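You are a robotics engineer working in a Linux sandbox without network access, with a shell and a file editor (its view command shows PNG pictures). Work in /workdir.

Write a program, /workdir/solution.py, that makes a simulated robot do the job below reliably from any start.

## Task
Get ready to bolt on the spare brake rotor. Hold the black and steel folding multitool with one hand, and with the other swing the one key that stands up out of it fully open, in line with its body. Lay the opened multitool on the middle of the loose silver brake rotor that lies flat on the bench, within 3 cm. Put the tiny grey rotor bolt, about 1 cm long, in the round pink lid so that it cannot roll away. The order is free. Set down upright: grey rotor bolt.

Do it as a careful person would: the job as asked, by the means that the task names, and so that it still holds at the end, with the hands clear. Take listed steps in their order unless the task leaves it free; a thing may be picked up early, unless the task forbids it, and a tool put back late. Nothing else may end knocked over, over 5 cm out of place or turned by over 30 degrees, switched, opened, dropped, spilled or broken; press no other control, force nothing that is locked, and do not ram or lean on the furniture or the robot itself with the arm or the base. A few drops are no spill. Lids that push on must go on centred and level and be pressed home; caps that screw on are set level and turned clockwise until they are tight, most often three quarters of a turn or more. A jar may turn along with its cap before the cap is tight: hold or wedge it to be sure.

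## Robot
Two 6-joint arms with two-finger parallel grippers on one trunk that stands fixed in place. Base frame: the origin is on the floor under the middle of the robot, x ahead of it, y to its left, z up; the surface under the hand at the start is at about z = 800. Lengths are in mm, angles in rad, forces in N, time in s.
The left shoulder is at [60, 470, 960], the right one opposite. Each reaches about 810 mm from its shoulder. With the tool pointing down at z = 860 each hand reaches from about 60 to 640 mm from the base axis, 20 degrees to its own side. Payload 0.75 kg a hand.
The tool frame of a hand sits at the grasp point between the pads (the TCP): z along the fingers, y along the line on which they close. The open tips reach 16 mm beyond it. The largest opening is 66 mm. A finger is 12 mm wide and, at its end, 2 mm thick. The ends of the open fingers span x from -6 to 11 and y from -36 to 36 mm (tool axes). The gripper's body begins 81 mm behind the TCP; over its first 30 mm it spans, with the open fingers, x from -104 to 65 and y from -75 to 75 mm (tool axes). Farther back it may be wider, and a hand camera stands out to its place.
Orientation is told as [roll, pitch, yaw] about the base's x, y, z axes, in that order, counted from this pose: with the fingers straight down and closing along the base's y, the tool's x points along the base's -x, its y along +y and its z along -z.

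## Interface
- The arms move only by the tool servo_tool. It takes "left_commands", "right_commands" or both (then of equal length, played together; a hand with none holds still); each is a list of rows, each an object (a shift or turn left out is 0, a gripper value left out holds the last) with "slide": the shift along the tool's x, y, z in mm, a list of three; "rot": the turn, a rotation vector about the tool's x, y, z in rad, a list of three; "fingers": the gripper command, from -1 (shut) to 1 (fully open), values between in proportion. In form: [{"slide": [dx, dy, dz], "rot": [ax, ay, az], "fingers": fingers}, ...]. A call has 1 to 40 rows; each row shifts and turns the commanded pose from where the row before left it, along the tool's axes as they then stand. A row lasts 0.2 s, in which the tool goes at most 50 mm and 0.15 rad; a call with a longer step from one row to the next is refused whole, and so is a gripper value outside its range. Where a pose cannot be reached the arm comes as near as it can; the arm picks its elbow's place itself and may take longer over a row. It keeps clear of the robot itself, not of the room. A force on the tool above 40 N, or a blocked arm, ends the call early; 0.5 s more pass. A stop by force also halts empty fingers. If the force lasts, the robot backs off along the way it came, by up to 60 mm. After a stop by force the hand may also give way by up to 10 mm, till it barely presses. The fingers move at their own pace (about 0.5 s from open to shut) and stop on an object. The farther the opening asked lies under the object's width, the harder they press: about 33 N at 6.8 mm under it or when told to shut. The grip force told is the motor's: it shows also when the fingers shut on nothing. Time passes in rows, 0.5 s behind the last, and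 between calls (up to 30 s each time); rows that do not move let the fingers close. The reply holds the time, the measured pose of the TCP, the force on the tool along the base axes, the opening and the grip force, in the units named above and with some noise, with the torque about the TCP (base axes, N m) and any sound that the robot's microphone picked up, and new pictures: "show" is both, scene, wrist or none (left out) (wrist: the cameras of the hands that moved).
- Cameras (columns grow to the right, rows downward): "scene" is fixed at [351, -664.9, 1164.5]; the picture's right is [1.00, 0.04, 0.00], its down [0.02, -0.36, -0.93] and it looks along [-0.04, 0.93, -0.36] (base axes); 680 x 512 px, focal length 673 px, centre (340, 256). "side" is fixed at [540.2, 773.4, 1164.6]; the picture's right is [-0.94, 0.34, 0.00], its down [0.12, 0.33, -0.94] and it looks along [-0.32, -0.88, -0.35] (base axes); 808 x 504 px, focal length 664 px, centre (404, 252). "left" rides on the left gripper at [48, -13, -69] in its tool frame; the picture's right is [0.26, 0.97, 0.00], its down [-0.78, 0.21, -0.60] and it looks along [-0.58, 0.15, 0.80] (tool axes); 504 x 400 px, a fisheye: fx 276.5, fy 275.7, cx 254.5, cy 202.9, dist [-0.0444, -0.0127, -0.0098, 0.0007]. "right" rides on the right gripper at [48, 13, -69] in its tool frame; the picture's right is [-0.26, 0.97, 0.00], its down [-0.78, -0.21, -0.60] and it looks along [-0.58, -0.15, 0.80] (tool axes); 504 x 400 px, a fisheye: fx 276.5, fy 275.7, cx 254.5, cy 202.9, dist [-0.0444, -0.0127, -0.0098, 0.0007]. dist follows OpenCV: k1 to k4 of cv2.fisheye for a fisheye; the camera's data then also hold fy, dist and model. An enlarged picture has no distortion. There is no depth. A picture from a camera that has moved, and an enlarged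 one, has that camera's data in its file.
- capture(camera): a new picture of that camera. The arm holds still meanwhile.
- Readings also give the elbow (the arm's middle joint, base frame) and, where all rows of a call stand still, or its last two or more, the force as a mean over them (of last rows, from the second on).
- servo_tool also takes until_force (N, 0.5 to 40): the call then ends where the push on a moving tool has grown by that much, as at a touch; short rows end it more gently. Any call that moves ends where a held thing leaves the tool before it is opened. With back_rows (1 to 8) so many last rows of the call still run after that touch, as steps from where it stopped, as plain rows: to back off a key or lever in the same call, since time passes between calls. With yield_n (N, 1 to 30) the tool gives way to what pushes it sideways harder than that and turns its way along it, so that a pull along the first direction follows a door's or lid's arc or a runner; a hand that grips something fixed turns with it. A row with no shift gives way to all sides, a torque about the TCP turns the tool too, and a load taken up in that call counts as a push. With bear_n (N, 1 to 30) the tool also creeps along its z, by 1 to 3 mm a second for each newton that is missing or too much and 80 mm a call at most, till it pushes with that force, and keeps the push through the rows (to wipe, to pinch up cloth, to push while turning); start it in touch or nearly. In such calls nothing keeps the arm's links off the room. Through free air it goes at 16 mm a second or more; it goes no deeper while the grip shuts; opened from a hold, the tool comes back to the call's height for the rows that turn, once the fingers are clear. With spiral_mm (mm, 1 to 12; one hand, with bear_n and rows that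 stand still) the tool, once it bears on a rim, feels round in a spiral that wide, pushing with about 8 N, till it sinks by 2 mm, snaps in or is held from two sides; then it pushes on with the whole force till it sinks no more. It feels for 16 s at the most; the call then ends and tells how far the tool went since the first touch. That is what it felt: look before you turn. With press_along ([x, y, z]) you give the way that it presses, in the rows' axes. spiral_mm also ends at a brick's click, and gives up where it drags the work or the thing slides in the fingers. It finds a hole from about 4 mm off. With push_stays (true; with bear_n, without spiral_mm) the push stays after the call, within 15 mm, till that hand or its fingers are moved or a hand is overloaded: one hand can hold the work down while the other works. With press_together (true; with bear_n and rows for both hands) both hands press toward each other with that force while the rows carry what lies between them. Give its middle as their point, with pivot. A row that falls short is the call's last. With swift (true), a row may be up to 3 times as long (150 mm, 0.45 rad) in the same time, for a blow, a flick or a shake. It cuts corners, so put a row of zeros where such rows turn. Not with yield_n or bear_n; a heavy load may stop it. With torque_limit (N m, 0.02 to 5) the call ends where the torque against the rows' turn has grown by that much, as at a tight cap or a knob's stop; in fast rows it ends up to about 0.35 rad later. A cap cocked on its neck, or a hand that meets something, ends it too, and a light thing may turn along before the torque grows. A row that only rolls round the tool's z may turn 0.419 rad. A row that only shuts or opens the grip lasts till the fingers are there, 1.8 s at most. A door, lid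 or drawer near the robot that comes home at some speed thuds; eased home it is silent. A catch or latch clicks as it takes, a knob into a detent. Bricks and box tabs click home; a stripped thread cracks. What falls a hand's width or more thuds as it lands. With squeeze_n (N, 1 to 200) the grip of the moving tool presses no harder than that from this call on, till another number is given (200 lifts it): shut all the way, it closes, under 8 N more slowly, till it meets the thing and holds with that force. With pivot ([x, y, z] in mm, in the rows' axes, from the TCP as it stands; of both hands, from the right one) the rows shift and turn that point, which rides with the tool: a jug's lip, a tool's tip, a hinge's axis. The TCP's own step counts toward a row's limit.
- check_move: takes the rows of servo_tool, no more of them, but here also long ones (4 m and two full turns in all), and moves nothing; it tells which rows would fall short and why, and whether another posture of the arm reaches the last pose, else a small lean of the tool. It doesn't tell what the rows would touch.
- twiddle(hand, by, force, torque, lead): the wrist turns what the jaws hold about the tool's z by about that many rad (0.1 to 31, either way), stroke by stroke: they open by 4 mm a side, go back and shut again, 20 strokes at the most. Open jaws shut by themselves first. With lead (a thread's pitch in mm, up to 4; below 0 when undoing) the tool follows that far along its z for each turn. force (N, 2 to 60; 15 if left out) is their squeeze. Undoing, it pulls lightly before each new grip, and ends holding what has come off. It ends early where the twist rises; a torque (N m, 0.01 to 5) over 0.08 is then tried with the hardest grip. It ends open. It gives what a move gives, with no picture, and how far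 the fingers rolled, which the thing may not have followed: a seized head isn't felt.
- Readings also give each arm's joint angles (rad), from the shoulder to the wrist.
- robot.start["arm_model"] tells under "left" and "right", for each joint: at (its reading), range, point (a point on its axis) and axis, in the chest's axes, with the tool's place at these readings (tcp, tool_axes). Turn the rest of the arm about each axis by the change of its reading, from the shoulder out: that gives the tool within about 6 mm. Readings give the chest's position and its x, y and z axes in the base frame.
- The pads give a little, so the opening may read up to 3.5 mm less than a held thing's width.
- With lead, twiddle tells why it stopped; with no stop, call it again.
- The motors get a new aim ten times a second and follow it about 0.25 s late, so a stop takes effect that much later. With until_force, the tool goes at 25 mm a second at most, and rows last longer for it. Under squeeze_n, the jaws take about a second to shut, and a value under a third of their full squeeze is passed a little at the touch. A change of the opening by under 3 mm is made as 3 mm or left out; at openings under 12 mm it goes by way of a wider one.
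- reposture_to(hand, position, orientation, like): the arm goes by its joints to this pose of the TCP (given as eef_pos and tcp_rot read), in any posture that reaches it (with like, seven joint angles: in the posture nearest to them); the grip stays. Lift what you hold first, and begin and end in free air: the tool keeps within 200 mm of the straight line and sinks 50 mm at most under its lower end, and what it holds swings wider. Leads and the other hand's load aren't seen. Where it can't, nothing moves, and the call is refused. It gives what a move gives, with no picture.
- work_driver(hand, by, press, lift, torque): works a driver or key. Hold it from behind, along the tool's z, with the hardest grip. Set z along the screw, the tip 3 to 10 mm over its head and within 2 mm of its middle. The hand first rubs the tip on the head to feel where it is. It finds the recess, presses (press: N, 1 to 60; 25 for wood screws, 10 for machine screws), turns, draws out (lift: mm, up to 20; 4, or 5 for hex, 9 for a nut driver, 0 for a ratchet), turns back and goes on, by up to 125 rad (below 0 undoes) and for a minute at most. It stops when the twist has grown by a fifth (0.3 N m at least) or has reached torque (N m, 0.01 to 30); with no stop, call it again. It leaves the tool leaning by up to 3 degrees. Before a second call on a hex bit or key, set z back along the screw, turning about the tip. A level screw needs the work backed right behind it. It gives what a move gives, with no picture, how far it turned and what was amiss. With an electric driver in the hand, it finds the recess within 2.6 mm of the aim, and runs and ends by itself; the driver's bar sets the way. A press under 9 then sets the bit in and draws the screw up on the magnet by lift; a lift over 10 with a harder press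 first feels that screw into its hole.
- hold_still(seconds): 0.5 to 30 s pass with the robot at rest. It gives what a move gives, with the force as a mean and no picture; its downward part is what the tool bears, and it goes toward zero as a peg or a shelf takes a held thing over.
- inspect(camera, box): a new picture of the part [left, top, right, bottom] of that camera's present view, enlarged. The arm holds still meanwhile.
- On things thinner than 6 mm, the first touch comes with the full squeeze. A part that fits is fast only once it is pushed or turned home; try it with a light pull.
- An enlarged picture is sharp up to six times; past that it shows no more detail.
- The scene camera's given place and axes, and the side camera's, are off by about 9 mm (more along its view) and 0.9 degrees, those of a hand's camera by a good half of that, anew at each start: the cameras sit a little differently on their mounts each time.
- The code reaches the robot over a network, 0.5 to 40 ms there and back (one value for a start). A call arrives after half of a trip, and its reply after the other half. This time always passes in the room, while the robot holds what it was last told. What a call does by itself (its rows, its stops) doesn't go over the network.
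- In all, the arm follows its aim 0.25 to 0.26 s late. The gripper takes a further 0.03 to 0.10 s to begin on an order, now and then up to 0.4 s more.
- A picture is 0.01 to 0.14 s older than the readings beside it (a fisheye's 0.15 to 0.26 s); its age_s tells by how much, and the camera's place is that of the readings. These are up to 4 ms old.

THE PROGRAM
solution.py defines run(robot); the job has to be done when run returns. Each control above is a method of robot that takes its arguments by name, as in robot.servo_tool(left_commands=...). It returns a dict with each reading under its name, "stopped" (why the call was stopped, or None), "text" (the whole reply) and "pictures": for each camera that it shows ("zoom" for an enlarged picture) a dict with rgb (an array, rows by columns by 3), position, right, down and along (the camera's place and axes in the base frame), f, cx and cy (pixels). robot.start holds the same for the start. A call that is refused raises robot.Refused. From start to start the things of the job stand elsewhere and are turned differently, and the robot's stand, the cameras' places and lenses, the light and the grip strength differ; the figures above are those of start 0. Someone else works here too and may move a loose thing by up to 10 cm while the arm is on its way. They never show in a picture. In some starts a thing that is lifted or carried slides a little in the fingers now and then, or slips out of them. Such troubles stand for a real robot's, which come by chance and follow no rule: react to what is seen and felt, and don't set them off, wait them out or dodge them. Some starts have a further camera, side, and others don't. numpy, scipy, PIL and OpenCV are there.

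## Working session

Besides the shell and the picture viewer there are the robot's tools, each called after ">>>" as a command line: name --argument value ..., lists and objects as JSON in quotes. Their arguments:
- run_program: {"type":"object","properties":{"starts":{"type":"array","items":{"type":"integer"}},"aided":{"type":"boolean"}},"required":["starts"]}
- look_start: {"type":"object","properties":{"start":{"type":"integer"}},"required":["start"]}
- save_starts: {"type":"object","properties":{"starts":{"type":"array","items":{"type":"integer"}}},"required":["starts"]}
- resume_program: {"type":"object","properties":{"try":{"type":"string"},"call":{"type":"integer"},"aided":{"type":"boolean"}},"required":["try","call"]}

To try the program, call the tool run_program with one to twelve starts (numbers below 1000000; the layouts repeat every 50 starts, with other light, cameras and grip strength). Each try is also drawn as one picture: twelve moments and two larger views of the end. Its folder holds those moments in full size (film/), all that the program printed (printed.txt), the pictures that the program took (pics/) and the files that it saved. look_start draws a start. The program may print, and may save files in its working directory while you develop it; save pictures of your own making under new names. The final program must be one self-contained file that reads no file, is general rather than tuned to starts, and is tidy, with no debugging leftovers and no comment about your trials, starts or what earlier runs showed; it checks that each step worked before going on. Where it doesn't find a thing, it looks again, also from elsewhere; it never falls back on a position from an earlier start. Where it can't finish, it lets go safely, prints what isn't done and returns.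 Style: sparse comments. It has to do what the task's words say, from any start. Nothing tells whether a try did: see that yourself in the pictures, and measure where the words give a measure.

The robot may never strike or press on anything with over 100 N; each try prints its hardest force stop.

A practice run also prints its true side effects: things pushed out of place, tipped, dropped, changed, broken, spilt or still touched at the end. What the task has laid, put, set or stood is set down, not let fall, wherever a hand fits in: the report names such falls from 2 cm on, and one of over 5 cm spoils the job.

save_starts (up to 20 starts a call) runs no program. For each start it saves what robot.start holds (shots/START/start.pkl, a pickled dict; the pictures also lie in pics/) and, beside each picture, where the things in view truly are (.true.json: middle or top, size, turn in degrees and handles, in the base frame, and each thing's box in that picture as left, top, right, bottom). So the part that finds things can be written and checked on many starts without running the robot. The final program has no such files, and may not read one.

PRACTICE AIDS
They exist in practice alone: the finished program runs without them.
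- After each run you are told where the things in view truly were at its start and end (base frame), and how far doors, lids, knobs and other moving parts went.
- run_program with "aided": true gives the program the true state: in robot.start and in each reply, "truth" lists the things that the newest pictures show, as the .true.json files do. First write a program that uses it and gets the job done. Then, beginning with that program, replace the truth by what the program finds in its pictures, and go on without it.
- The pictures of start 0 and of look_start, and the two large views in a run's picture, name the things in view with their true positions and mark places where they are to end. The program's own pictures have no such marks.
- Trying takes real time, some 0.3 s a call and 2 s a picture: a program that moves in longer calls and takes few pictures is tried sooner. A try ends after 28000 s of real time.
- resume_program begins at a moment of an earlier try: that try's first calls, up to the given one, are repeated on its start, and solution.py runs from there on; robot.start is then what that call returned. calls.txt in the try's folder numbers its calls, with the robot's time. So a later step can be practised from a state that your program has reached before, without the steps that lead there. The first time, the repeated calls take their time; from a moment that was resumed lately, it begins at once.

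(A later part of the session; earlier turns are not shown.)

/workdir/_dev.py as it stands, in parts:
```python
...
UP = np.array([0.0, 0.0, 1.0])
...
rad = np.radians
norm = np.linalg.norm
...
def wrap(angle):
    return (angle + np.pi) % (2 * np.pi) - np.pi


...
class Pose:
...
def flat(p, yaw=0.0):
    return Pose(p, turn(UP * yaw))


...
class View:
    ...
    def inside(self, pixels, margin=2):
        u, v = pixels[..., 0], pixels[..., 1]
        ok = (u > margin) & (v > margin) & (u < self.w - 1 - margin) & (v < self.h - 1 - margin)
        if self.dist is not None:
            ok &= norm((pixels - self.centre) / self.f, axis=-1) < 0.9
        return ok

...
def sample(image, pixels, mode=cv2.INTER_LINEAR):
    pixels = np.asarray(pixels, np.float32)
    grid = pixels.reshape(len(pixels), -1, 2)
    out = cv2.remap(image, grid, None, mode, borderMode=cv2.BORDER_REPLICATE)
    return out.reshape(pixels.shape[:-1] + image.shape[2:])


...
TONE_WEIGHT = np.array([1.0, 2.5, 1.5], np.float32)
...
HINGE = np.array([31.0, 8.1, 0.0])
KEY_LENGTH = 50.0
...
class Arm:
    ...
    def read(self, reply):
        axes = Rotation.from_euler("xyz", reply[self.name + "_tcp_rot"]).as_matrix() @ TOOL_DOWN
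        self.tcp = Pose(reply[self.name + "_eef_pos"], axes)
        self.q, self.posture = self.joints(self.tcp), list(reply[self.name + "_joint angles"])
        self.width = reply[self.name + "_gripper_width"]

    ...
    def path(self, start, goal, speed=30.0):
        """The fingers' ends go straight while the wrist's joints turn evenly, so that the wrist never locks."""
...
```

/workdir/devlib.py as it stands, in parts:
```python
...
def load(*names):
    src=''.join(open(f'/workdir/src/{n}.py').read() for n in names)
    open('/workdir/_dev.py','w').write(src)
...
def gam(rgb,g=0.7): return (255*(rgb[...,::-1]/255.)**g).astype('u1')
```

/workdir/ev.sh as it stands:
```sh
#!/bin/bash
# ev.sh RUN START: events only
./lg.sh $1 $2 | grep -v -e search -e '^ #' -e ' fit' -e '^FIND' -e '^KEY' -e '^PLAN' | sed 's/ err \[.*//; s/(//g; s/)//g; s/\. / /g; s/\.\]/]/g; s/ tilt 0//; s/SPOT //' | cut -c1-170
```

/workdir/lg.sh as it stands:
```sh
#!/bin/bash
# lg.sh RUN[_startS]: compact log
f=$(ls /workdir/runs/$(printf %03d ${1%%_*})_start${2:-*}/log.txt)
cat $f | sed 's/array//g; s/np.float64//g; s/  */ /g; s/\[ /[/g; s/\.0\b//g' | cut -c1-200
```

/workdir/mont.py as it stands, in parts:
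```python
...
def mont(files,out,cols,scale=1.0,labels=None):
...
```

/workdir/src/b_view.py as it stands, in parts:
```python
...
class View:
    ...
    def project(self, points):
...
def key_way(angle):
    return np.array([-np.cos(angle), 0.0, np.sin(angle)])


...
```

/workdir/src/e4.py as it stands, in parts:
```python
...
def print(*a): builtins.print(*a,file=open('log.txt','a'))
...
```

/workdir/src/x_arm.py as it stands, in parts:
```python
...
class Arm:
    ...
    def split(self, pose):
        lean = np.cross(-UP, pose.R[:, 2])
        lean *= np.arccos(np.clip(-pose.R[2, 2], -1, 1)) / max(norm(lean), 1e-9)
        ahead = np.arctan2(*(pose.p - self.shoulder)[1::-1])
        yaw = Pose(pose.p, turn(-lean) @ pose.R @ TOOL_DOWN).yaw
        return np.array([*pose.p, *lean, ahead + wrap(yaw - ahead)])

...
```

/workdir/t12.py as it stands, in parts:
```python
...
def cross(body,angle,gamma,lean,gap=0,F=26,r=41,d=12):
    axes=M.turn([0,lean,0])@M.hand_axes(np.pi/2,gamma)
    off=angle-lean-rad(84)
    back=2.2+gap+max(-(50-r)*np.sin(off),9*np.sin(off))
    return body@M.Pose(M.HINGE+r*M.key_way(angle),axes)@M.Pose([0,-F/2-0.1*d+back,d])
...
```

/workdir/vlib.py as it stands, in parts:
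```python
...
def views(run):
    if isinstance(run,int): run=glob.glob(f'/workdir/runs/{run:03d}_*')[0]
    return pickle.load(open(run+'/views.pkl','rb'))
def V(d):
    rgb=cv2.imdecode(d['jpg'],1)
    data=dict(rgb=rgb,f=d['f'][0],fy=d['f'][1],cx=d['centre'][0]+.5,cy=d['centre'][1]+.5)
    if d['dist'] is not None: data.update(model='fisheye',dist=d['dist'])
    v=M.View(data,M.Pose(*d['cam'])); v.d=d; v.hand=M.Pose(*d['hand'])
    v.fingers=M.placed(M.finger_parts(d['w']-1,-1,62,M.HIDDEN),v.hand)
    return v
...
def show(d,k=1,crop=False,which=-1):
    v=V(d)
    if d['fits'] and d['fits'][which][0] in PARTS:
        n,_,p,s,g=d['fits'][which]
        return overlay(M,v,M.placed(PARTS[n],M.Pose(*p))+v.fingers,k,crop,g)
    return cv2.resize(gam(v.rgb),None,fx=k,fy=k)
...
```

```bash
cd /workdir; grep -E "TROUBLE" runs/027_start*/log.txt | cut -c1-200; ./ev.sh 27 29 | grep -v " STEP" | cut -c1-170
```

```text
runs/027_start16/log.txt:TROUBLE the bolt is no longer where it was
runs/027_start29/log.txt:TROUBLE the multitool is no longer where it was
runs/027_start29/log.txt:TROUBLE the multitool is no longer where it was
runs/027_start29/log.txt:TROUBLE the multitool is no longer where it was
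runs/027_start29/log.txt:TROUBLE the multitool is no longer where it was
runs/027_start29/log.txt:TROUBLE the multitool is no longer where it was
runs/027_start29/log.txt:TROUBLE the left arm stopped in row 13 (left hand): the held thing left the tool; the commanded pose is now the measured one
runs/027_start29/log.txt:TROUBLE the multitool is no longer where it was
runs/027_start5/log.txt:TROUBLE the left arm stopped in row 7 (left hand): the held thing left the tool; the commanded pose is now the measured one
BOLT_STEP #2 t2
 right pink lid [379.5, -39.5, 800 ], -1, 0 true [378, -46, 806] yaw 148
 right pink lid [381.7, -41.8, 800 ], 0, 0 true [378, -46, 806] yaw 148
 right pink lid [382.1, -41.2, 800 ], 0, 0 true [378, -46, 806] yaw 148
 right pink lid [377.8, -38.7, 800 ], 0, 0 true [378, -46, 806] yaw 148
 right pink lid [379 , -41.1, 800 ], 0, 0 true [378, -46, 806] yaw 148
 right bolt [436.2, -263.6, 808.6], -3, 0 true [433, -269, 805] yaw -91
 -> plan_bolt [0.5, 0.09]
 right bolt [435.4, -264.2, 808.6], -8, 0 true [433, -269, 805] yaw -91
 -> plan_bolt [0.5, 0.09]
 right bolt [435.3, -264.7, 808.6], -12, 0 true [433, -269, 805] yaw -91
 right bolt [434.6, -264.8, 808.6], -13, 0 true [433, -269, 805] yaw -91
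FEEL_FLOOR #28 t43 [435.5 -264.4 800.4] 800
 right bolt [434.3, -265.1, 808.6], -13, 0 true [433, -269, 805] yaw -91
TAKE #37 t52 right bolt [434.3 -265.1 808.6] 
CARRY #38 t54 right [366.7 -57.6 807 ]
 HELD v16 [0.73] change [-0.1 0 0.2] [-1 -3.2 -1.4] [1.1 -0 -3.8] at [367.3 -59 830.5] 12 0.1 true [367, -62, 828] yaw -67 tilt 3
 right pink lid [377.8, -43.1, 800 ], 0, 0 true [378, -46, 806] yaw 148
CARRY #43 t61 right [365.5 -59.6 807 ]
 HELD v19 [0.73] change [-0.1 0 0.3] [-1.1 -3.3 -1.4] [1.1 -0 -3.8] at [365.7 -60.2 829.3] 12 0 true [366, -63, 827] yaw -67 tilt 3
 right pink lid [377.7, -43 , 800 ], 0, 0 true [378, -46, 806] yaw 148
PUT_DOWN #47 t62 right [365.5 -59.4 807 ]
MOVED spare bolt [363, -64, 813] [366, -64, 812] 3
MOVED spare bolt [366, -64, 812] [365, -65, 809] 3
MOVED spare bolt [365, -65, 809] [366, -63, 807] 3
 -> bolt_step None
BOLT_STEP #55 t73
 right pink lid [379.2, -40.6, 800 ], 0, 0 true [378, -46, 806] yaw 148
 right bolt [367.4, -58.5, 810.6], 2, 0 true [367, -64, 807] yaw -67
 -> bolt_step True
MULTITOOL_STEP #61 t80
 left brake rotor [407.2, 288.2, 800 ], -1, 0 true [401, 286, 801] yaw -25
 left brake rotor [410.3, 293.2, 800 ], 1, 0 true [401, 286, 801] yaw -25
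 left brake rotor [410.3, 291.2, 800 ], 0, 0 true [401, 286, 801] yaw -25
 left brake rotor [409.3, 291.5, 800 ], 0, 0 true [401, 286, 801] yaw -25
 left pink lid [391.6, -39.6, 800 ], 0, 0 true [378, -46, 806] yaw 148
 left multitool [563.7, -2.5, 807 ], 90, 0 true [563, -10, 807] yaw -90 key 70
 left multitool [562.2, -2.8, 807 ], -90, 0 true [563, -10, 807] yaw -90 key 70
 key v35 70 clarity 0.66 body yaw -90 true [563, -10, 807] yaw -90 key 70
SHIFT #82 t118 [562.2 -2.8 807 ] 
 -> plan_shift ['left', [-12, 0.49, 0.82], [510., 5., 807], -90]
 left multitool [562.7, -0.1, 807 ], -89, 0 true [563, -10, 807] yaw -90 key 70
 left multitool [562.7, -0.8, 807 ], -90, 0 true [563, -10, 807] yaw -90 key 70
 left multitool [563.1, -1.2, 807 ], -90, 0 true [563, -10, 807] yaw -90 key 70
TAKE #91 t137 left multitool [563.1 -1.2 807 ] 
CARRY #92 t139 left [509.8 17.9 804.8]
 HELD v40 [0.64] change [0.1 0.5 0.3] [-1.1 0.1 2.1] [-10.3 -0 7.9] at [510.8 5 826.6] -90 0.3 true [511, -2, 827] yaw -88 key 70
PUT_DOWN #95 t144 left [509.8 17.9 804.8]
 -> multitool_step None
MULTITOOL_STEP #103 t155
 left multitool [510.3, 3.4, 807 ], -88, 0 true [510, -4, 807] yaw -88 key 70
 left multitool [510.4, 3.2, 807 ], -88, 0 true [510, -4, 807] yaw -88 key 70
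 key v45 70 clarity 0.83 body yaw -88 true [510, -4, 807] yaw -88 key 70
 left brake rotor [396.7, 291.7, 800 ], 0, 0 true [401, 286, 801] yaw -25
 left multitool [509.8, 4.4, 807 ], -88, 0 true [510, -4, 807] yaw -88 key 70
 left multitool [510.2, 4.7, 807 ], -88, 0 true [510, -4, 807] yaw -88 key 70
 left multitool [509.9, 4.3, 807 ], -88, 0 true [510, -4, 807] yaw -88 key 70
TAKE #124 t192 left multitool [509.9 4.3 807 ] 
SWING_KEY #125 t194
 right multitool [511.7, 0.3, 807 ], -88, 0 true [510, -4, 808] yaw -88 key 70
 key v53 71 clarity 0.82 body yaw -88 true [510, -4, 808] yaw -88 key 70
 right multitool [511., 1., 807], -88, 0 true [510, -3, 807] yaw -88 key 70
STROKE #134 t209 [511 1 807] key_cross 1.24 2.27 0.21
 right multitool [503.4, -5.5, 807 ], -90, 0 true [502, -9, 807] yaw -90 key 128.4
 key v57 128 clarity 0.93 body yaw -90 true [502, -9, 807] yaw -90 key 128.4
 right multitool [502.7, -4.4, 807 ], -89, 0 true [502, -9, 807] yaw -89 tilt 1 key 128.4
 right multitool [502.7, -4.4, 807 ], -89, 0 true [502, -9, 807] yaw -89 tilt 1 key 128.4
STROKE #157 t240 [502.7 -4.4 807 ] key_fork 2.23 3.25 0.16
 right multitool [502 , -5.6, 807 ], -89, 0 true [501, -9, 807] yaw -89 key 180
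 key v63 180 clarity 0.97 body yaw -89 true [501, -9, 807] yaw -89 key 180
 HELD v64 [0.62] change [0.6 0.2 0.1] [-1.1 -0.6 -0 ] [-17.8 0 12.3] at [501.3 -1.2 806.8] -89 1.3 true [501, -9, 807] yaw -89 key 180
CARRY #177 t272 left [395.7 319.1 805.8]
 HELD v65 [0.63] change [0.7 0.1 -2.3] [0.4 2.7 -0.1] [-17.8 0 12.3] at [396.8 299.2 826.1] -88 0.2 true [402, 293, 825] yaw -89 tilt 4 key 180
 left brake rotor [395.9, 295.8, 800 ], 0, 0 true [401, 286, 801] yaw -25
CARRY #182 t280 left [394.7 323.2 805.8]
 HELD v68 [0.63] change [0.9 0.2 -2.3] [0.4 2.7 -0.2] [-17.8 0 12.3] at [395.6 302.7 828.7] -88 0.5 true [401, 296, 828] yaw -88 tilt 4 key 180
 left brake rotor [395.8, 295.9, 800 ], 0, 0 true [401, 286, 801] yaw -25
PUT_DOWN #186 t282 left [394.6 323.2 805.8]
 -> multitool_step None
MULTITOOL_STEP #194 t292
 left multitool [397.6, 300.8, 809 ], -88, 0 true [402, 295, 809] yaw -88 key 180
 left multitool [397.4, 300.3, 809 ], -88, 0 true [402, 295, 809] yaw -88 key 180
 key v75 175 clarity 0.66 body yaw -88 true [402, 295, 809] yaw -88 key 180
SHIFT #203 t308 [397.4 300.3 809 ] 
 -> plan_shift ['left', [-12, 0, 0.09], [310., 140., 807], -90]
 left multitool None true [402, 295, 809] yaw -88 key 180
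TROUBLE the multitool is no longer where it was
RECOVER #205 t317
MULTITOOL_STEP #210 t326
 left multitool [398.2, 300.1, 809 ], -88, 0 true [402, 295, 809] yaw -88 key 180
 left multitool [397.7, 300.6, 809 ], -88, 0 true [402, 295, 809] yaw -88 key 180
 key v81 175 clarity 0.67 body yaw -88 true [402, 295, 809] yaw -88 key 180
SHIFT #218 t334 [397.7 300.6 809 ] 
 -> plan_shift ['left', [-12, 0, 0.09], [310., 140., 807], -90]
 left multitool None true [402, 295, 809] yaw -88 key 180
TROUBLE the multitool is no longer where it was
RECOVER #220 t343
MULTITOOL_STEP #225 t352
 left multitool [397.4, 301.1, 809 ], -88, 0 true [402, 295, 809] yaw -88 key 180
 left multitool [397.5, 300.5, 809 ], -88, 0 true [402, 295, 809] yaw -88 key 180
 key v87 175 clarity 0.67 body yaw -88 true [402, 295, 809] yaw -88 key 180
SHIFT #233 t364 [397.5 300.5 809 ] 
 -> plan_shift ['left', [-12, 0, 0.09], [310., 140., 807], -90]
 left multitool None true [402, 295, 809] yaw -88 key 180
TROUBLE the multitool is no longer where it was
RECOVER #235 t373
MULTITOOL_STEP #240 t382
 left multitool [397.6, 301.3, 809 ], -88, 0 true [402, 295, 809] yaw -88 key 180
 left multitool [397.5, 300.6, 809 ], -88, 0 true [402, 295, 809] yaw -88 key 180
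 key v93 175 clarity 0.67 body yaw -88 true [402, 295, 809] yaw -88 key 180
SHIFT #248 t393 [397.5 300.6 809 ] 
 -> plan_shift ['left', [-12, 0, 0.09], [310., 140., 807], -90]
 left multitool None true [402, 295, 809] yaw -88 key 180
TROUBLE the multitool is no longer where it was
RECOVER #250 t402
MULTITOOL_STEP #255 t411
 left multitool [398.4, 300.8, 809 ], -88, 0 true [402, 295, 809] yaw -88 key 180
 left multitool [397.7, 300.9, 809 ], -88, 0 true [402, 295, 809] yaw -88 key 180
 key v99 175 clarity 0.68 body yaw -88 true [402, 295, 809] yaw -88 key 180
SHIFT #263 t420 [397.7 300.9 809 ] 
 -> plan_shift ['left', [-12, 0, 0.09], [310., 140., 807], -90]
 left multitool None true [402, 295, 809] yaw -88 key 180
TROUBLE the multitool is no longer where it was
RECOVER #265 t428
MULTITOOL_STEP #270 t437
 left multitool [397.7, 301.6, 809 ], -88, 0 true [402, 295, 809] yaw -88 key 180
 left multitool [398.1, 300.4, 809 ], -88, 0 true [402, 295, 809] yaw -88 key 180
 key v105 175 clarity 0.68 body yaw -88 true [402, 295, 809] yaw -88 key 180
SHIFT #278 t449 [398.1 300.4 809 ] 
 -> plan_shift ['left', [-12, 0, 0.09], [310., 140., 807], -90]
 left multitool [397.1, 301.7, 809 ], -88, 0 true [402, 295, 809] yaw -88 key 180
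 left multitool [398.2, 301.5, 809 ], -88, 0 true [402, 295, 809] yaw -88 key 180
 left multitool [397.5, 302.2, 809 ], -88, 0 true [402, 295, 809] yaw -88 key 180
TAKE #293 t474 left multitool [397.5 302.2 809 ] 
CARRY #294 t476 left [310 152.6 803.6]
 HELD v110 [0.84] change [0.8 0.1 -1.7] [-0.2 3.2 0.1] [-12.8 0 -2.3] at [308.7 139 826.8] -90 0.3 true [311, 133, 825] yaw -90 tilt 4 key 180
PUT_DOWN #297 t482 left [310 152.6 803.6]
 -> multitool_step None
MULTITOOL_STEP #306 t494
 left multitool [313.5, 134.2, 807 ], -90, 0 true [314, 132, 807] yaw -90 key 180
 left multitool [313.5, 136 , 807 ], -90, 0 true [314, 132, 807] yaw -90 key 180
 key v115 180 clarity 0.90 body yaw -90 true [314, 132, 807] yaw -90 key 180
 left brake rotor [397.4, 291.7, 800 ], 0, 0 true [401, 286, 801] yaw -25
 left multitool [311.7, 137.4, 807 ], -90, 0 true [314, 132, 807] yaw -90 key 180
 left multitool [311.5, 138.3, 807 ], -90, 0 true [314, 132, 807] yaw -90 key 180
 left multitool [311.8, 137.4, 807 ], -90, 0 true [314, 132, 807] yaw -90 key 180
TAKE #331 t535 left multitool [311.8 137.4 807 ] 
CARRY #332 t537 left [396.4 319.2 806.9]
 TEXT ['stopped in row 13 left hand: the held thing left the tool; the commanded pose is now the measured one']
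TROUBLE the left arm stopped in row 13 left hand: the held thing left the tool; the commanded pose is now the measured one
RECOVER #334 t543
MULTITOOL_STEP #340 t555
 left multitool [372.2, 255.6, 809 ], -93, 0 true [376, 250, 809] yaw -93 key 171
 left multitool [372.7, 255.2, 809 ], -93, 0 true [376, 250, 809] yaw -93 key 171
 key v125 171 clarity 0.97 body yaw -93 true [376, 250, 809] yaw -93 key 171
SHIFT #348 t567 [372.7 255.2 809 ] 
 -> plan_shift ['left', [-12, 0, 0.09], [310., 140., 807], -90]
 left multitool [372.1, 255.9, 809 ], -93, 0 true [376, 250, 809] yaw -93 key 171
 left multitool [372.4, 256.2, 809 ], -93, 0 true [376, 250, 809] yaw -93 key 171
 left multitool [372.7, 256.2, 809 ], -93, 0 true [376, 250, 809] yaw -93 key 171
TAKE #357 t586 left multitool [372.7 256.2 809 ] 
CARRY #358 t588 left [310 152 804.5]
 HELD v130 [0.82] change [0.2 0.2 -0.6] [0.4 -0.3 -0.3] [-12.2 -0 -1.5] at [309.5 142.6 826.8] -90 0.4 true [312, 137, 827] yaw -90 key 171
PUT_DOWN #362 t595 left [310 152 804.5]
 -> multitool_step None
MULTITOOL_STEP #371 t607
 left multitool [311.9, 135.7, 807 ], -91, 0 true [313, 134, 807] yaw -90 key 171
 left multitool [312 , 138.1, 807 ], -90, 0 true [313, 134, 807] yaw -90 key 171
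 key v135 170 clarity 0.93 body yaw -90 true [313, 134, 807] yaw -90 key 171
 left brake rotor [397 , 290.2, 800 ], 0, 0 true [401, 286, 801] yaw -25
 left multitool [310.3, 140 , 807 ], -90, 0 true [313, 134, 807] yaw -90 key 171
 left multitool [310.2, 139.1, 807 ], -90, 0 true [313, 134, 807] yaw -90 key 171
 left multitool [310.6, 139.7, 807 ], -90, 0 true [313, 134, 807] yaw -90 key 171
TAKE #392 t643 left multitool [310.6 139.7 807 ] 
SWING_KEY #393 t645
 right multitool [313.5, 136.3, 807 ], -91, 0 true [314, 134, 807] yaw -91 key 171
 key v143 171 clarity 0.95 body yaw -91 true [314, 134, 807] yaw -91 key 171
 right multitool [313.5, 138.2, 807 ], -91, 0 true [314, 135, 807] yaw -91 key 171
 right multitool [313.7, 138.5, 807 ], -91, 0 true [314, 135, 807] yaw -91 key 171
STROKE #407 t667 [313.7 138.5 807 ] key_fork 2.98 3.25 0.16
 right multitool [315.1, 137.7, 807 ], -91, 0 true [315, 136, 807] yaw -91 key 180
 key v149 180 clarity 0.89 body yaw -91 true [315, 136, 807] yaw -91 key 180
 HELD v150 [0.61] change [1.3 -0.3 0.3] [-0.7 -0.7 -1 ] [-17.7 -0 14 ] at [313.8 141 807.3] -90 0.7 true [315, 136, 808] yaw -91 key 180
CARRY #422 t691 left [396.1 318.7 807.3]
 HELD v151 [0.35] change [1 -0.4 0.2] [0.4 -1.8 -1 ] [-17.7 -0 14 ] at [396 297.8 826.9] -88 0.3 true [400, 291, 824] yaw -89 tilt 7 key 180
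 left brake rotor [396.1, 293.6, 800 ], 0, 0 true [401, 286, 801] yaw -25
CARRY #427 t697 left [394.9 322.1 807.3]
 HELD v154 [0.36] change [1 -0.4 -0 ] [0.4 -1.4 -1.1] [-17.7 -0 14 ] at [396.2 300 826.9] -88 0.2 true [401, 293, 824] yaw -89 tilt 7 key 180
 left brake rotor [395.9, 294.6, 800 ], 0, 0 true [401, 286, 801] yaw -25
PUT_DOWN #431 t698 left [394.6 323.1 807.3]
 -> multitool_step None
MULTITOOL_STEP #439 t709
 left multitool [396.8, 299.2, 809 ], -88, 0 true [402, 294, 809] yaw -88 key 179.7
 left multitool [397.1, 298.8, 809 ], -88, 0 true [402, 294, 809] yaw -88 key 179.7
 key v161 175 clarity 0.67 body yaw -88 true [402, 294, 809] yaw -88 key 179.7
SHIFT #448 t724 [397.1 298.8 809 ] 
 -> plan_shift ['left', [-12, 0, 0.09], [310., 140., 807], -90]
 left multitool None true [402, 294, 809] yaw -88 key 179.7
TROUBLE the multitool is no longer where it was
RECOVER #450 t733
MULTITOOL_STEP #455 t742
 left multitool [398.1, 298.4, 809 ], -88, 0 true [402, 294, 809] yaw -88 key 179.7
 left multitool [396.4, 299.1, 809 ], -88, 0 true [402, 294, 809] yaw -88 key 179.7
 key v167 175 clarity 0.65 body yaw -88 true [402, 294, 809] yaw -88 key 179.7
 -> multitool_step False
GIVING UP
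```

```bash
cd /workdir; ./lg.sh 27 29 | grep -A22 "^SHIFT #203" | cut -c1-170; python3 - <<'E'
from vlib import *
vs=views('runs/027_start29')
ims=[]
for i in (75,161,76,77):
    d=vs[i]; v=V(d); im=gam(v.rgb).copy()
    if d['keys'] and not d['fits']:
        (p,R),(a,c)=d['keys'][-1]; b=M.Pose(p,R)
        for ang,col in ((a,(0,0,255)),(np.pi,(0,255,0))):
            for t in np.arange(0,51,5): cv2.circle(im,tuple(int(x) for x in v.project(b(M.HINGE+t*M.key_way(ang)))),2,col,-1)
    else: im=show(d)
    ims.append(cv2.resize(im,(600,600)))
mont(ims,'v/a.png',2,1.0,[75,161,76,77])
E
```

```text
SHIFT #203 t308 [397.4 300.3 809. ] 
PLAN_SHIFT #203 t308 [397.4 300.3 809. ] 
 -> plan_shift ['left', [-12, 0, 0.09], (([310., 140., 807.]), -90)]
 #204 l t317 n35 at [396.4 320.6 915.9] err [-1.3 -0.2 0.3] F [-5 2 -3] w 57.6
 search v76 multitool r30 0.1s [0.24, 0, 0, 0]
 search v76 multitool r30 0.1s [0.24, 0, 0, 0]
 search v76 multitool r30 0.1s [0.25, 0, 0, 0]
 SPOT left multitool None true [402, 295, 809] yaw -88 tilt 0 key 180 err [0.1 0.4 2.9 -2.2 -0.8] [-12.4 -1. 0.3] lag [-4 1 6 44 -15 -4]
TROUBLE the multitool is no longer where it was
RECOVER #205 t317
 #206 r t318 n4 at [278.5 -409.1 1001.4] err [1.5 -0.1 -1.4] F [0 -1 -1] w 65.8
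 #208 l t320 n4 at [396.8 320.6 916.5] err [-1.4 0.3 -0.3] F [3 -1 -2] w 65.5
 #209 l t325 n18 at [279.8 408.6 999.6] err [0.2 -0.2 0.4] F [3 0 -1] w 65.5
MULTITOOL_STEP #210 t326
FIND #210 t326 left multitool
 #211 l t329 n11 at [305. 300.5 967.4] err [0.8 -0.9 -1.2] F [-4 3 -4] w 65.5
 search v77 multitool r35 0.1s [0.48, 0, 0, 0]
 search v77 multitool r35 0.1s [0.49, 0, 0, 0]
 search v77 multitool r35 0.1s [0.47, 0, 0, 0]
 fit v78 multitool 0.68 by [-3. -0.2 3.8] to [398.3 300.2 808.8] yaw -88 tilt 0.6 [0.62, 0.62, 0.62, 0.62, 0.21, 0.62, 0.62, 0.21, 0.24, 0.62, 0.68, 0.62, 0.68, 0.62, 0.6
 SPOT left multitool (([398.2, 300.1, 809. ]), -88, 0) true [402, 295, 809] yaw -88 tilt 0 key 180 err [0.1 0.4 2.9 -2.2 -0.8] [-12.4 -1. 0.4] lag [-2 2 4 44 -15 -6]
 #214 l t332 n12 at [332.6 263.6 890.8] err [-0.7 -1.5 -0.4] F [0 -4 0] w 65.5
 #215 l t334 n4 at [332.2 265.2 889. ] err [0.7 0.1 -0. ] F [-1 2 -3] w 65.5
```

View /workdir/v/a.png

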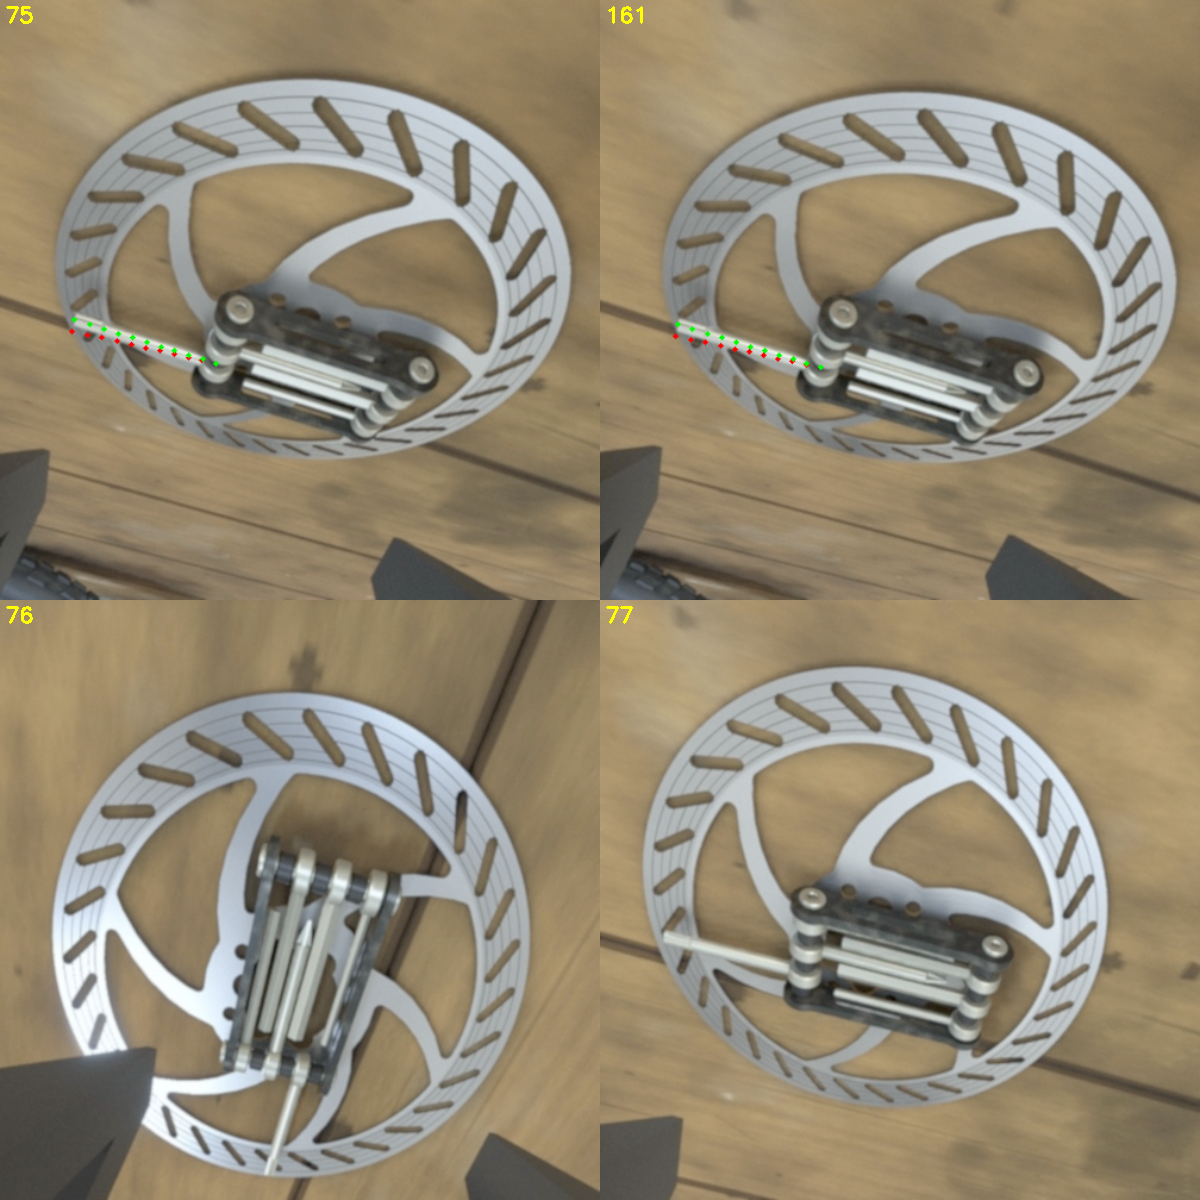

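```bash
cd /workdir; cat > t29.py <<'E'
from vlib import *
import os
from _dev import *
if not os.path.exists('keys.pkl') or len(sys.argv)>1:
    K=[]
    for run in sorted(glob.glob('runs/02[1-9]*')+glob.glob('runs/03*')):
        try: vs=views(run)
        except Exception: continue
        for i,d in enumerate(vs):
            if d['keys'] and not d['fits'] and d['truth'].get('star key'):
                (p,R),r=d['keys'][-1]
                if abs(wrap(Pose(p,R).yaw-rad(d['truth']['folding multitool']['yaw'])))<.3: K.append((run[5:],i,d,p,R,d['truth']['star key']['now']))
    pickle.dump(K,open('keys.pkl','wb'))
K=pickle.load(open('keys.pkl','rb'))
def ka(view, body, mode):
    angles = rad(np.arange(45, 188, 1.0))
    ways = np.array([key_way(angle) for angle in angles])[:, None]
    along = np.append(np.arange(12, KEY_LENGTH, 2.0), KEY_LENGTH + np.arange(3, 10, 2.0))
    axis = body(HINGE + along[:, None] * ways)
    across = np.cross(ways @ body.R.T, axis - view.eye)
    across /= norm(across, axis=-1, keepdims=True)
    offsets = np.arange(-3.6, 3.7, 0.4)
    pixels = view.project(axis[:, :, None] + offsets[:, None] * across[:, :, None])
    profile = sample(view.smooth, pixels) * TONE_WEIGHT
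    steps = norm(profile[:, :, 2:] - profile[:, :, :-2], axis=-1) * view.inside(pixels[:, :, 1:-1])
    flanks = np.minimum(np.minimum(steps[..., 1:6].max(-1), steps[..., -6:-1].max(-1)), 0.4) / 0.4
    if mode:
        core = profile[:, :, 6:13].mean(2) - np.median(view.smooth, (0, 1)) * TONE_WEIGHT
        w,lo,hi=mode
        flanks = flanks*np.clip((core[...,1]+w*core[...,0]-lo)/(hi-lo),0,1)
    score = flanks[:, along < KEY_LENGTH].mean(1) - 0.4 * flanks[:, along > KEY_LENGTH].mean(1)
    score = np.convolve(score, [0.25, 0.5, 0.25], "same")
    return np.degrees(angles[np.argmax(score)]), score.max()
VS=[V(k[2]) for k in K]
print(len(K))
for mode in (None,(0,-.3,.3),(0,-.1,.4),(1,-.6,.2),(1,-.3,.3),(1,-.1,.5),(.5,-.3,.3),(.5,-.1,.4)):
    r=np.array([ka(v,Pose(k[3],k[4]),mode) for v,k in zip(VS,K)]); t=np.array([k[5] for k in K]); e=r[:,0]-t
    o=t>160
    print(mode,'open err',np.percentile(e[o],[0,5,50,95,100]),'other',np.percentile(e[~o],[0,5,50,95,100]),'clar',np.percentile(r[:,1],[0,2,10,50]))
    print('     ',[(K[i][0],K[i][1],round(e[i]),round(r[i,1],2)) for i in np.argsort(-np.abs(e))[:3]],[(K[i][0],K[i][1],round(r[i,1],2)) for i in np.argsort(r[:,1])[:3]])
E
time python3 t29.py 1 | sed 's/np.float64//g'
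```

```text
239
None open err [-5.   -5.    0.    1.06  4.  ] other [-1.8 -0.4  0.   1.   2. ] clar [0.5  0.59 0.68 0.89]
      [('027_start29', 99, -5, (0.64)), ('027_start29', 105, -5, (0.66)), ('027_start29', 81, -5, (0.68))] [('024_start30', 79, (0.5)), ('027_start16', 66, (0.53)), ('026_start45', 43, (0.54))]
(0, -0.3, 0.3) open err [-5. -5.  0.  1.  4.] other [-1.8 -0.4  0.   1.   2. ] clar [0.12 0.18 0.61 0.88]
      [('027_start29', 99, -5, (0.69)), ('027_start29', 105, -5, (0.71)), ('027_start29', 81, -5, (0.71))] [('026_start45', 43, (0.12)), ('024_start30', 79, (0.12)), ('026_start14', 62, (0.14))]
(0, -0.1, 0.4) open err [-5. -4.  0.  1.  4.] other [-83.    -3.01   0.     1.     2.  ] clar [0.01 0.02 0.36 0.9 ]
      [('023_start40', 79, -83, (0.01)), ('026_start14', 62, -24, (0.05)), ('023_start8', 80, -24, (0.02))] [('023_start40', 79, (0.01)), ('024_start30', 79, (0.01)), ('023_start35', 54, (0.01))]
(1, -0.6, 0.2) open err [-5. -4.  0.  1.  4.] other [-1.8 -0.4  0.   1.   2. ] clar [0.51 0.61 0.71 0.91]
      [('027_start29', 75, -5, (0.66)), ('027_start29', 87, -5, (0.68)), ('027_start29', 161, -5, (0.69))] [('024_start30', 79, (0.51)), ('026_start45', 43, (0.56)), ('026_start30', 53, (0.56))]
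(1, -0.3, 0.3) open err [-4. -4.  0.  1.  4.] other [-1.8  -0.4   0.    1.05  2.  ] clar [0.45 0.62 0.72 0.92]
      [('027_start29', 99, -4, (0.71)), ('027_start29', 81, -4, (0.73)), ('027_start29', 93, -4, (0.72))] [('024_start30', 79, (0.45)), ('026_start45', 43, (0.55)), ('026_start30', 53, (0.56))]
(1, -0.1, 0.5) open err [-4. -2.  0.  1.  4.] other [-1.8  -0.36  0.    1.    3.  ] clar [0.28 0.55 0.72 0.93]
      [('027_start29', 81, -4, (0.72)), ('027_start29', 87, -4, (0.71)), ('027_start29', 105, -4, (0.72))] [('024_start30', 79, (0.28)), ('026_start45', 43, (0.42)), ('023_start35', 54, (0.48))]
(0.5, -0.3, 0.3) open err [-5. -4.  0.  1.  4.] other [-1.8 -0.4  0.   1.   2. ] clar [0.29 0.49 0.71 0.92]
      [('027_start29', 75, -5, (0.69)), ('027_start29', 87, -5, (0.7)), ('027_start29', 161, -5, (0.71))] [('024_start30', 79, (0.29)), ('026_start45', 43, (0.36)), ('023_start35', 54, (0.46))]
(0.5, -0.1, 0.4) open err [-4.7 -4.   0.   1.   4. ] other [-1.8  -0.36  0.    1.    2.  ] clar [0.13 0.35 0.71 0.92]
      [('027_start29', 161, -5, (0.71)), ('027_start29', 99, -4, (0.72)), ('027_start29', 93, -4, (0.72))] [('024_start30', 79, (0.13)), ('026_start45', 43, (0.22)), ('023_start35', 54, (0.26))]
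real	0m24.848s
user	0m23.424s
sys	0m1.383s
```

```bash
cd /workdir; python3 - <<'E' | sed 's/np.float64//g'
src=open('t29.py').read().split("for mode in (None")[0]
import sys; sys.argv=['x']
exec(src)
for mode in (None,(1,-.6,.2)):
    r=np.array([ka(v,Pose(k[3],k[4])@flat(0*UP,np.pi),mode) for v,k in zip(VS,K)])
    g=np.array([ka(v,Pose(k[3],k[4]),mode) for v,k in zip(VS,K)])
    print(mode,'flipped clarity',np.percentile(r[:,1],[50,90,98,100]))
t=np.array([k[5] for k in K]); e=g[:,0]-t
print([(K[i][0],K[i][1],t[i],round(e[i]),round(g[i,1],2)) for i in np.argsort(-e)[:4]])
ids=list(np.argsort(g[:,1])[:5])+[np.argmax(e)]
ims=[]
for i in ids:
    v=VS[i]; im=gam(v.rgb).copy(); b=Pose(K[i][3],K[i][4])
    for s in np.arange(0,51,10): cv2.circle(im,tuple(int(x) for x in v.project(b(HINGE+s*key_way(rad(g[i,0]))))),2,(0,0,255),-1)
    ims.append(cv2.resize(im,(500,500)))
mont(ims,'v/a.png',3,1.0,[f"{K[i][0]} {K[i][1]} {g[i,1]:.2f}" for i in ids])
E
```

```text
239
None flipped clarity [0.43 0.59 0.69 0.83]
(1, -0.6, 0.2) flipped clarity [0.37 0.52 0.61 0.67]
[('027_start5', 63, (180.0), 4, (0.97)), ('026_start14', 93, (172.6), 3, (1.0)), ('026_start48', 99, (70.0), 2, (0.75)), ('027_start21', 53, (70.0), 2, (0.86))]
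```

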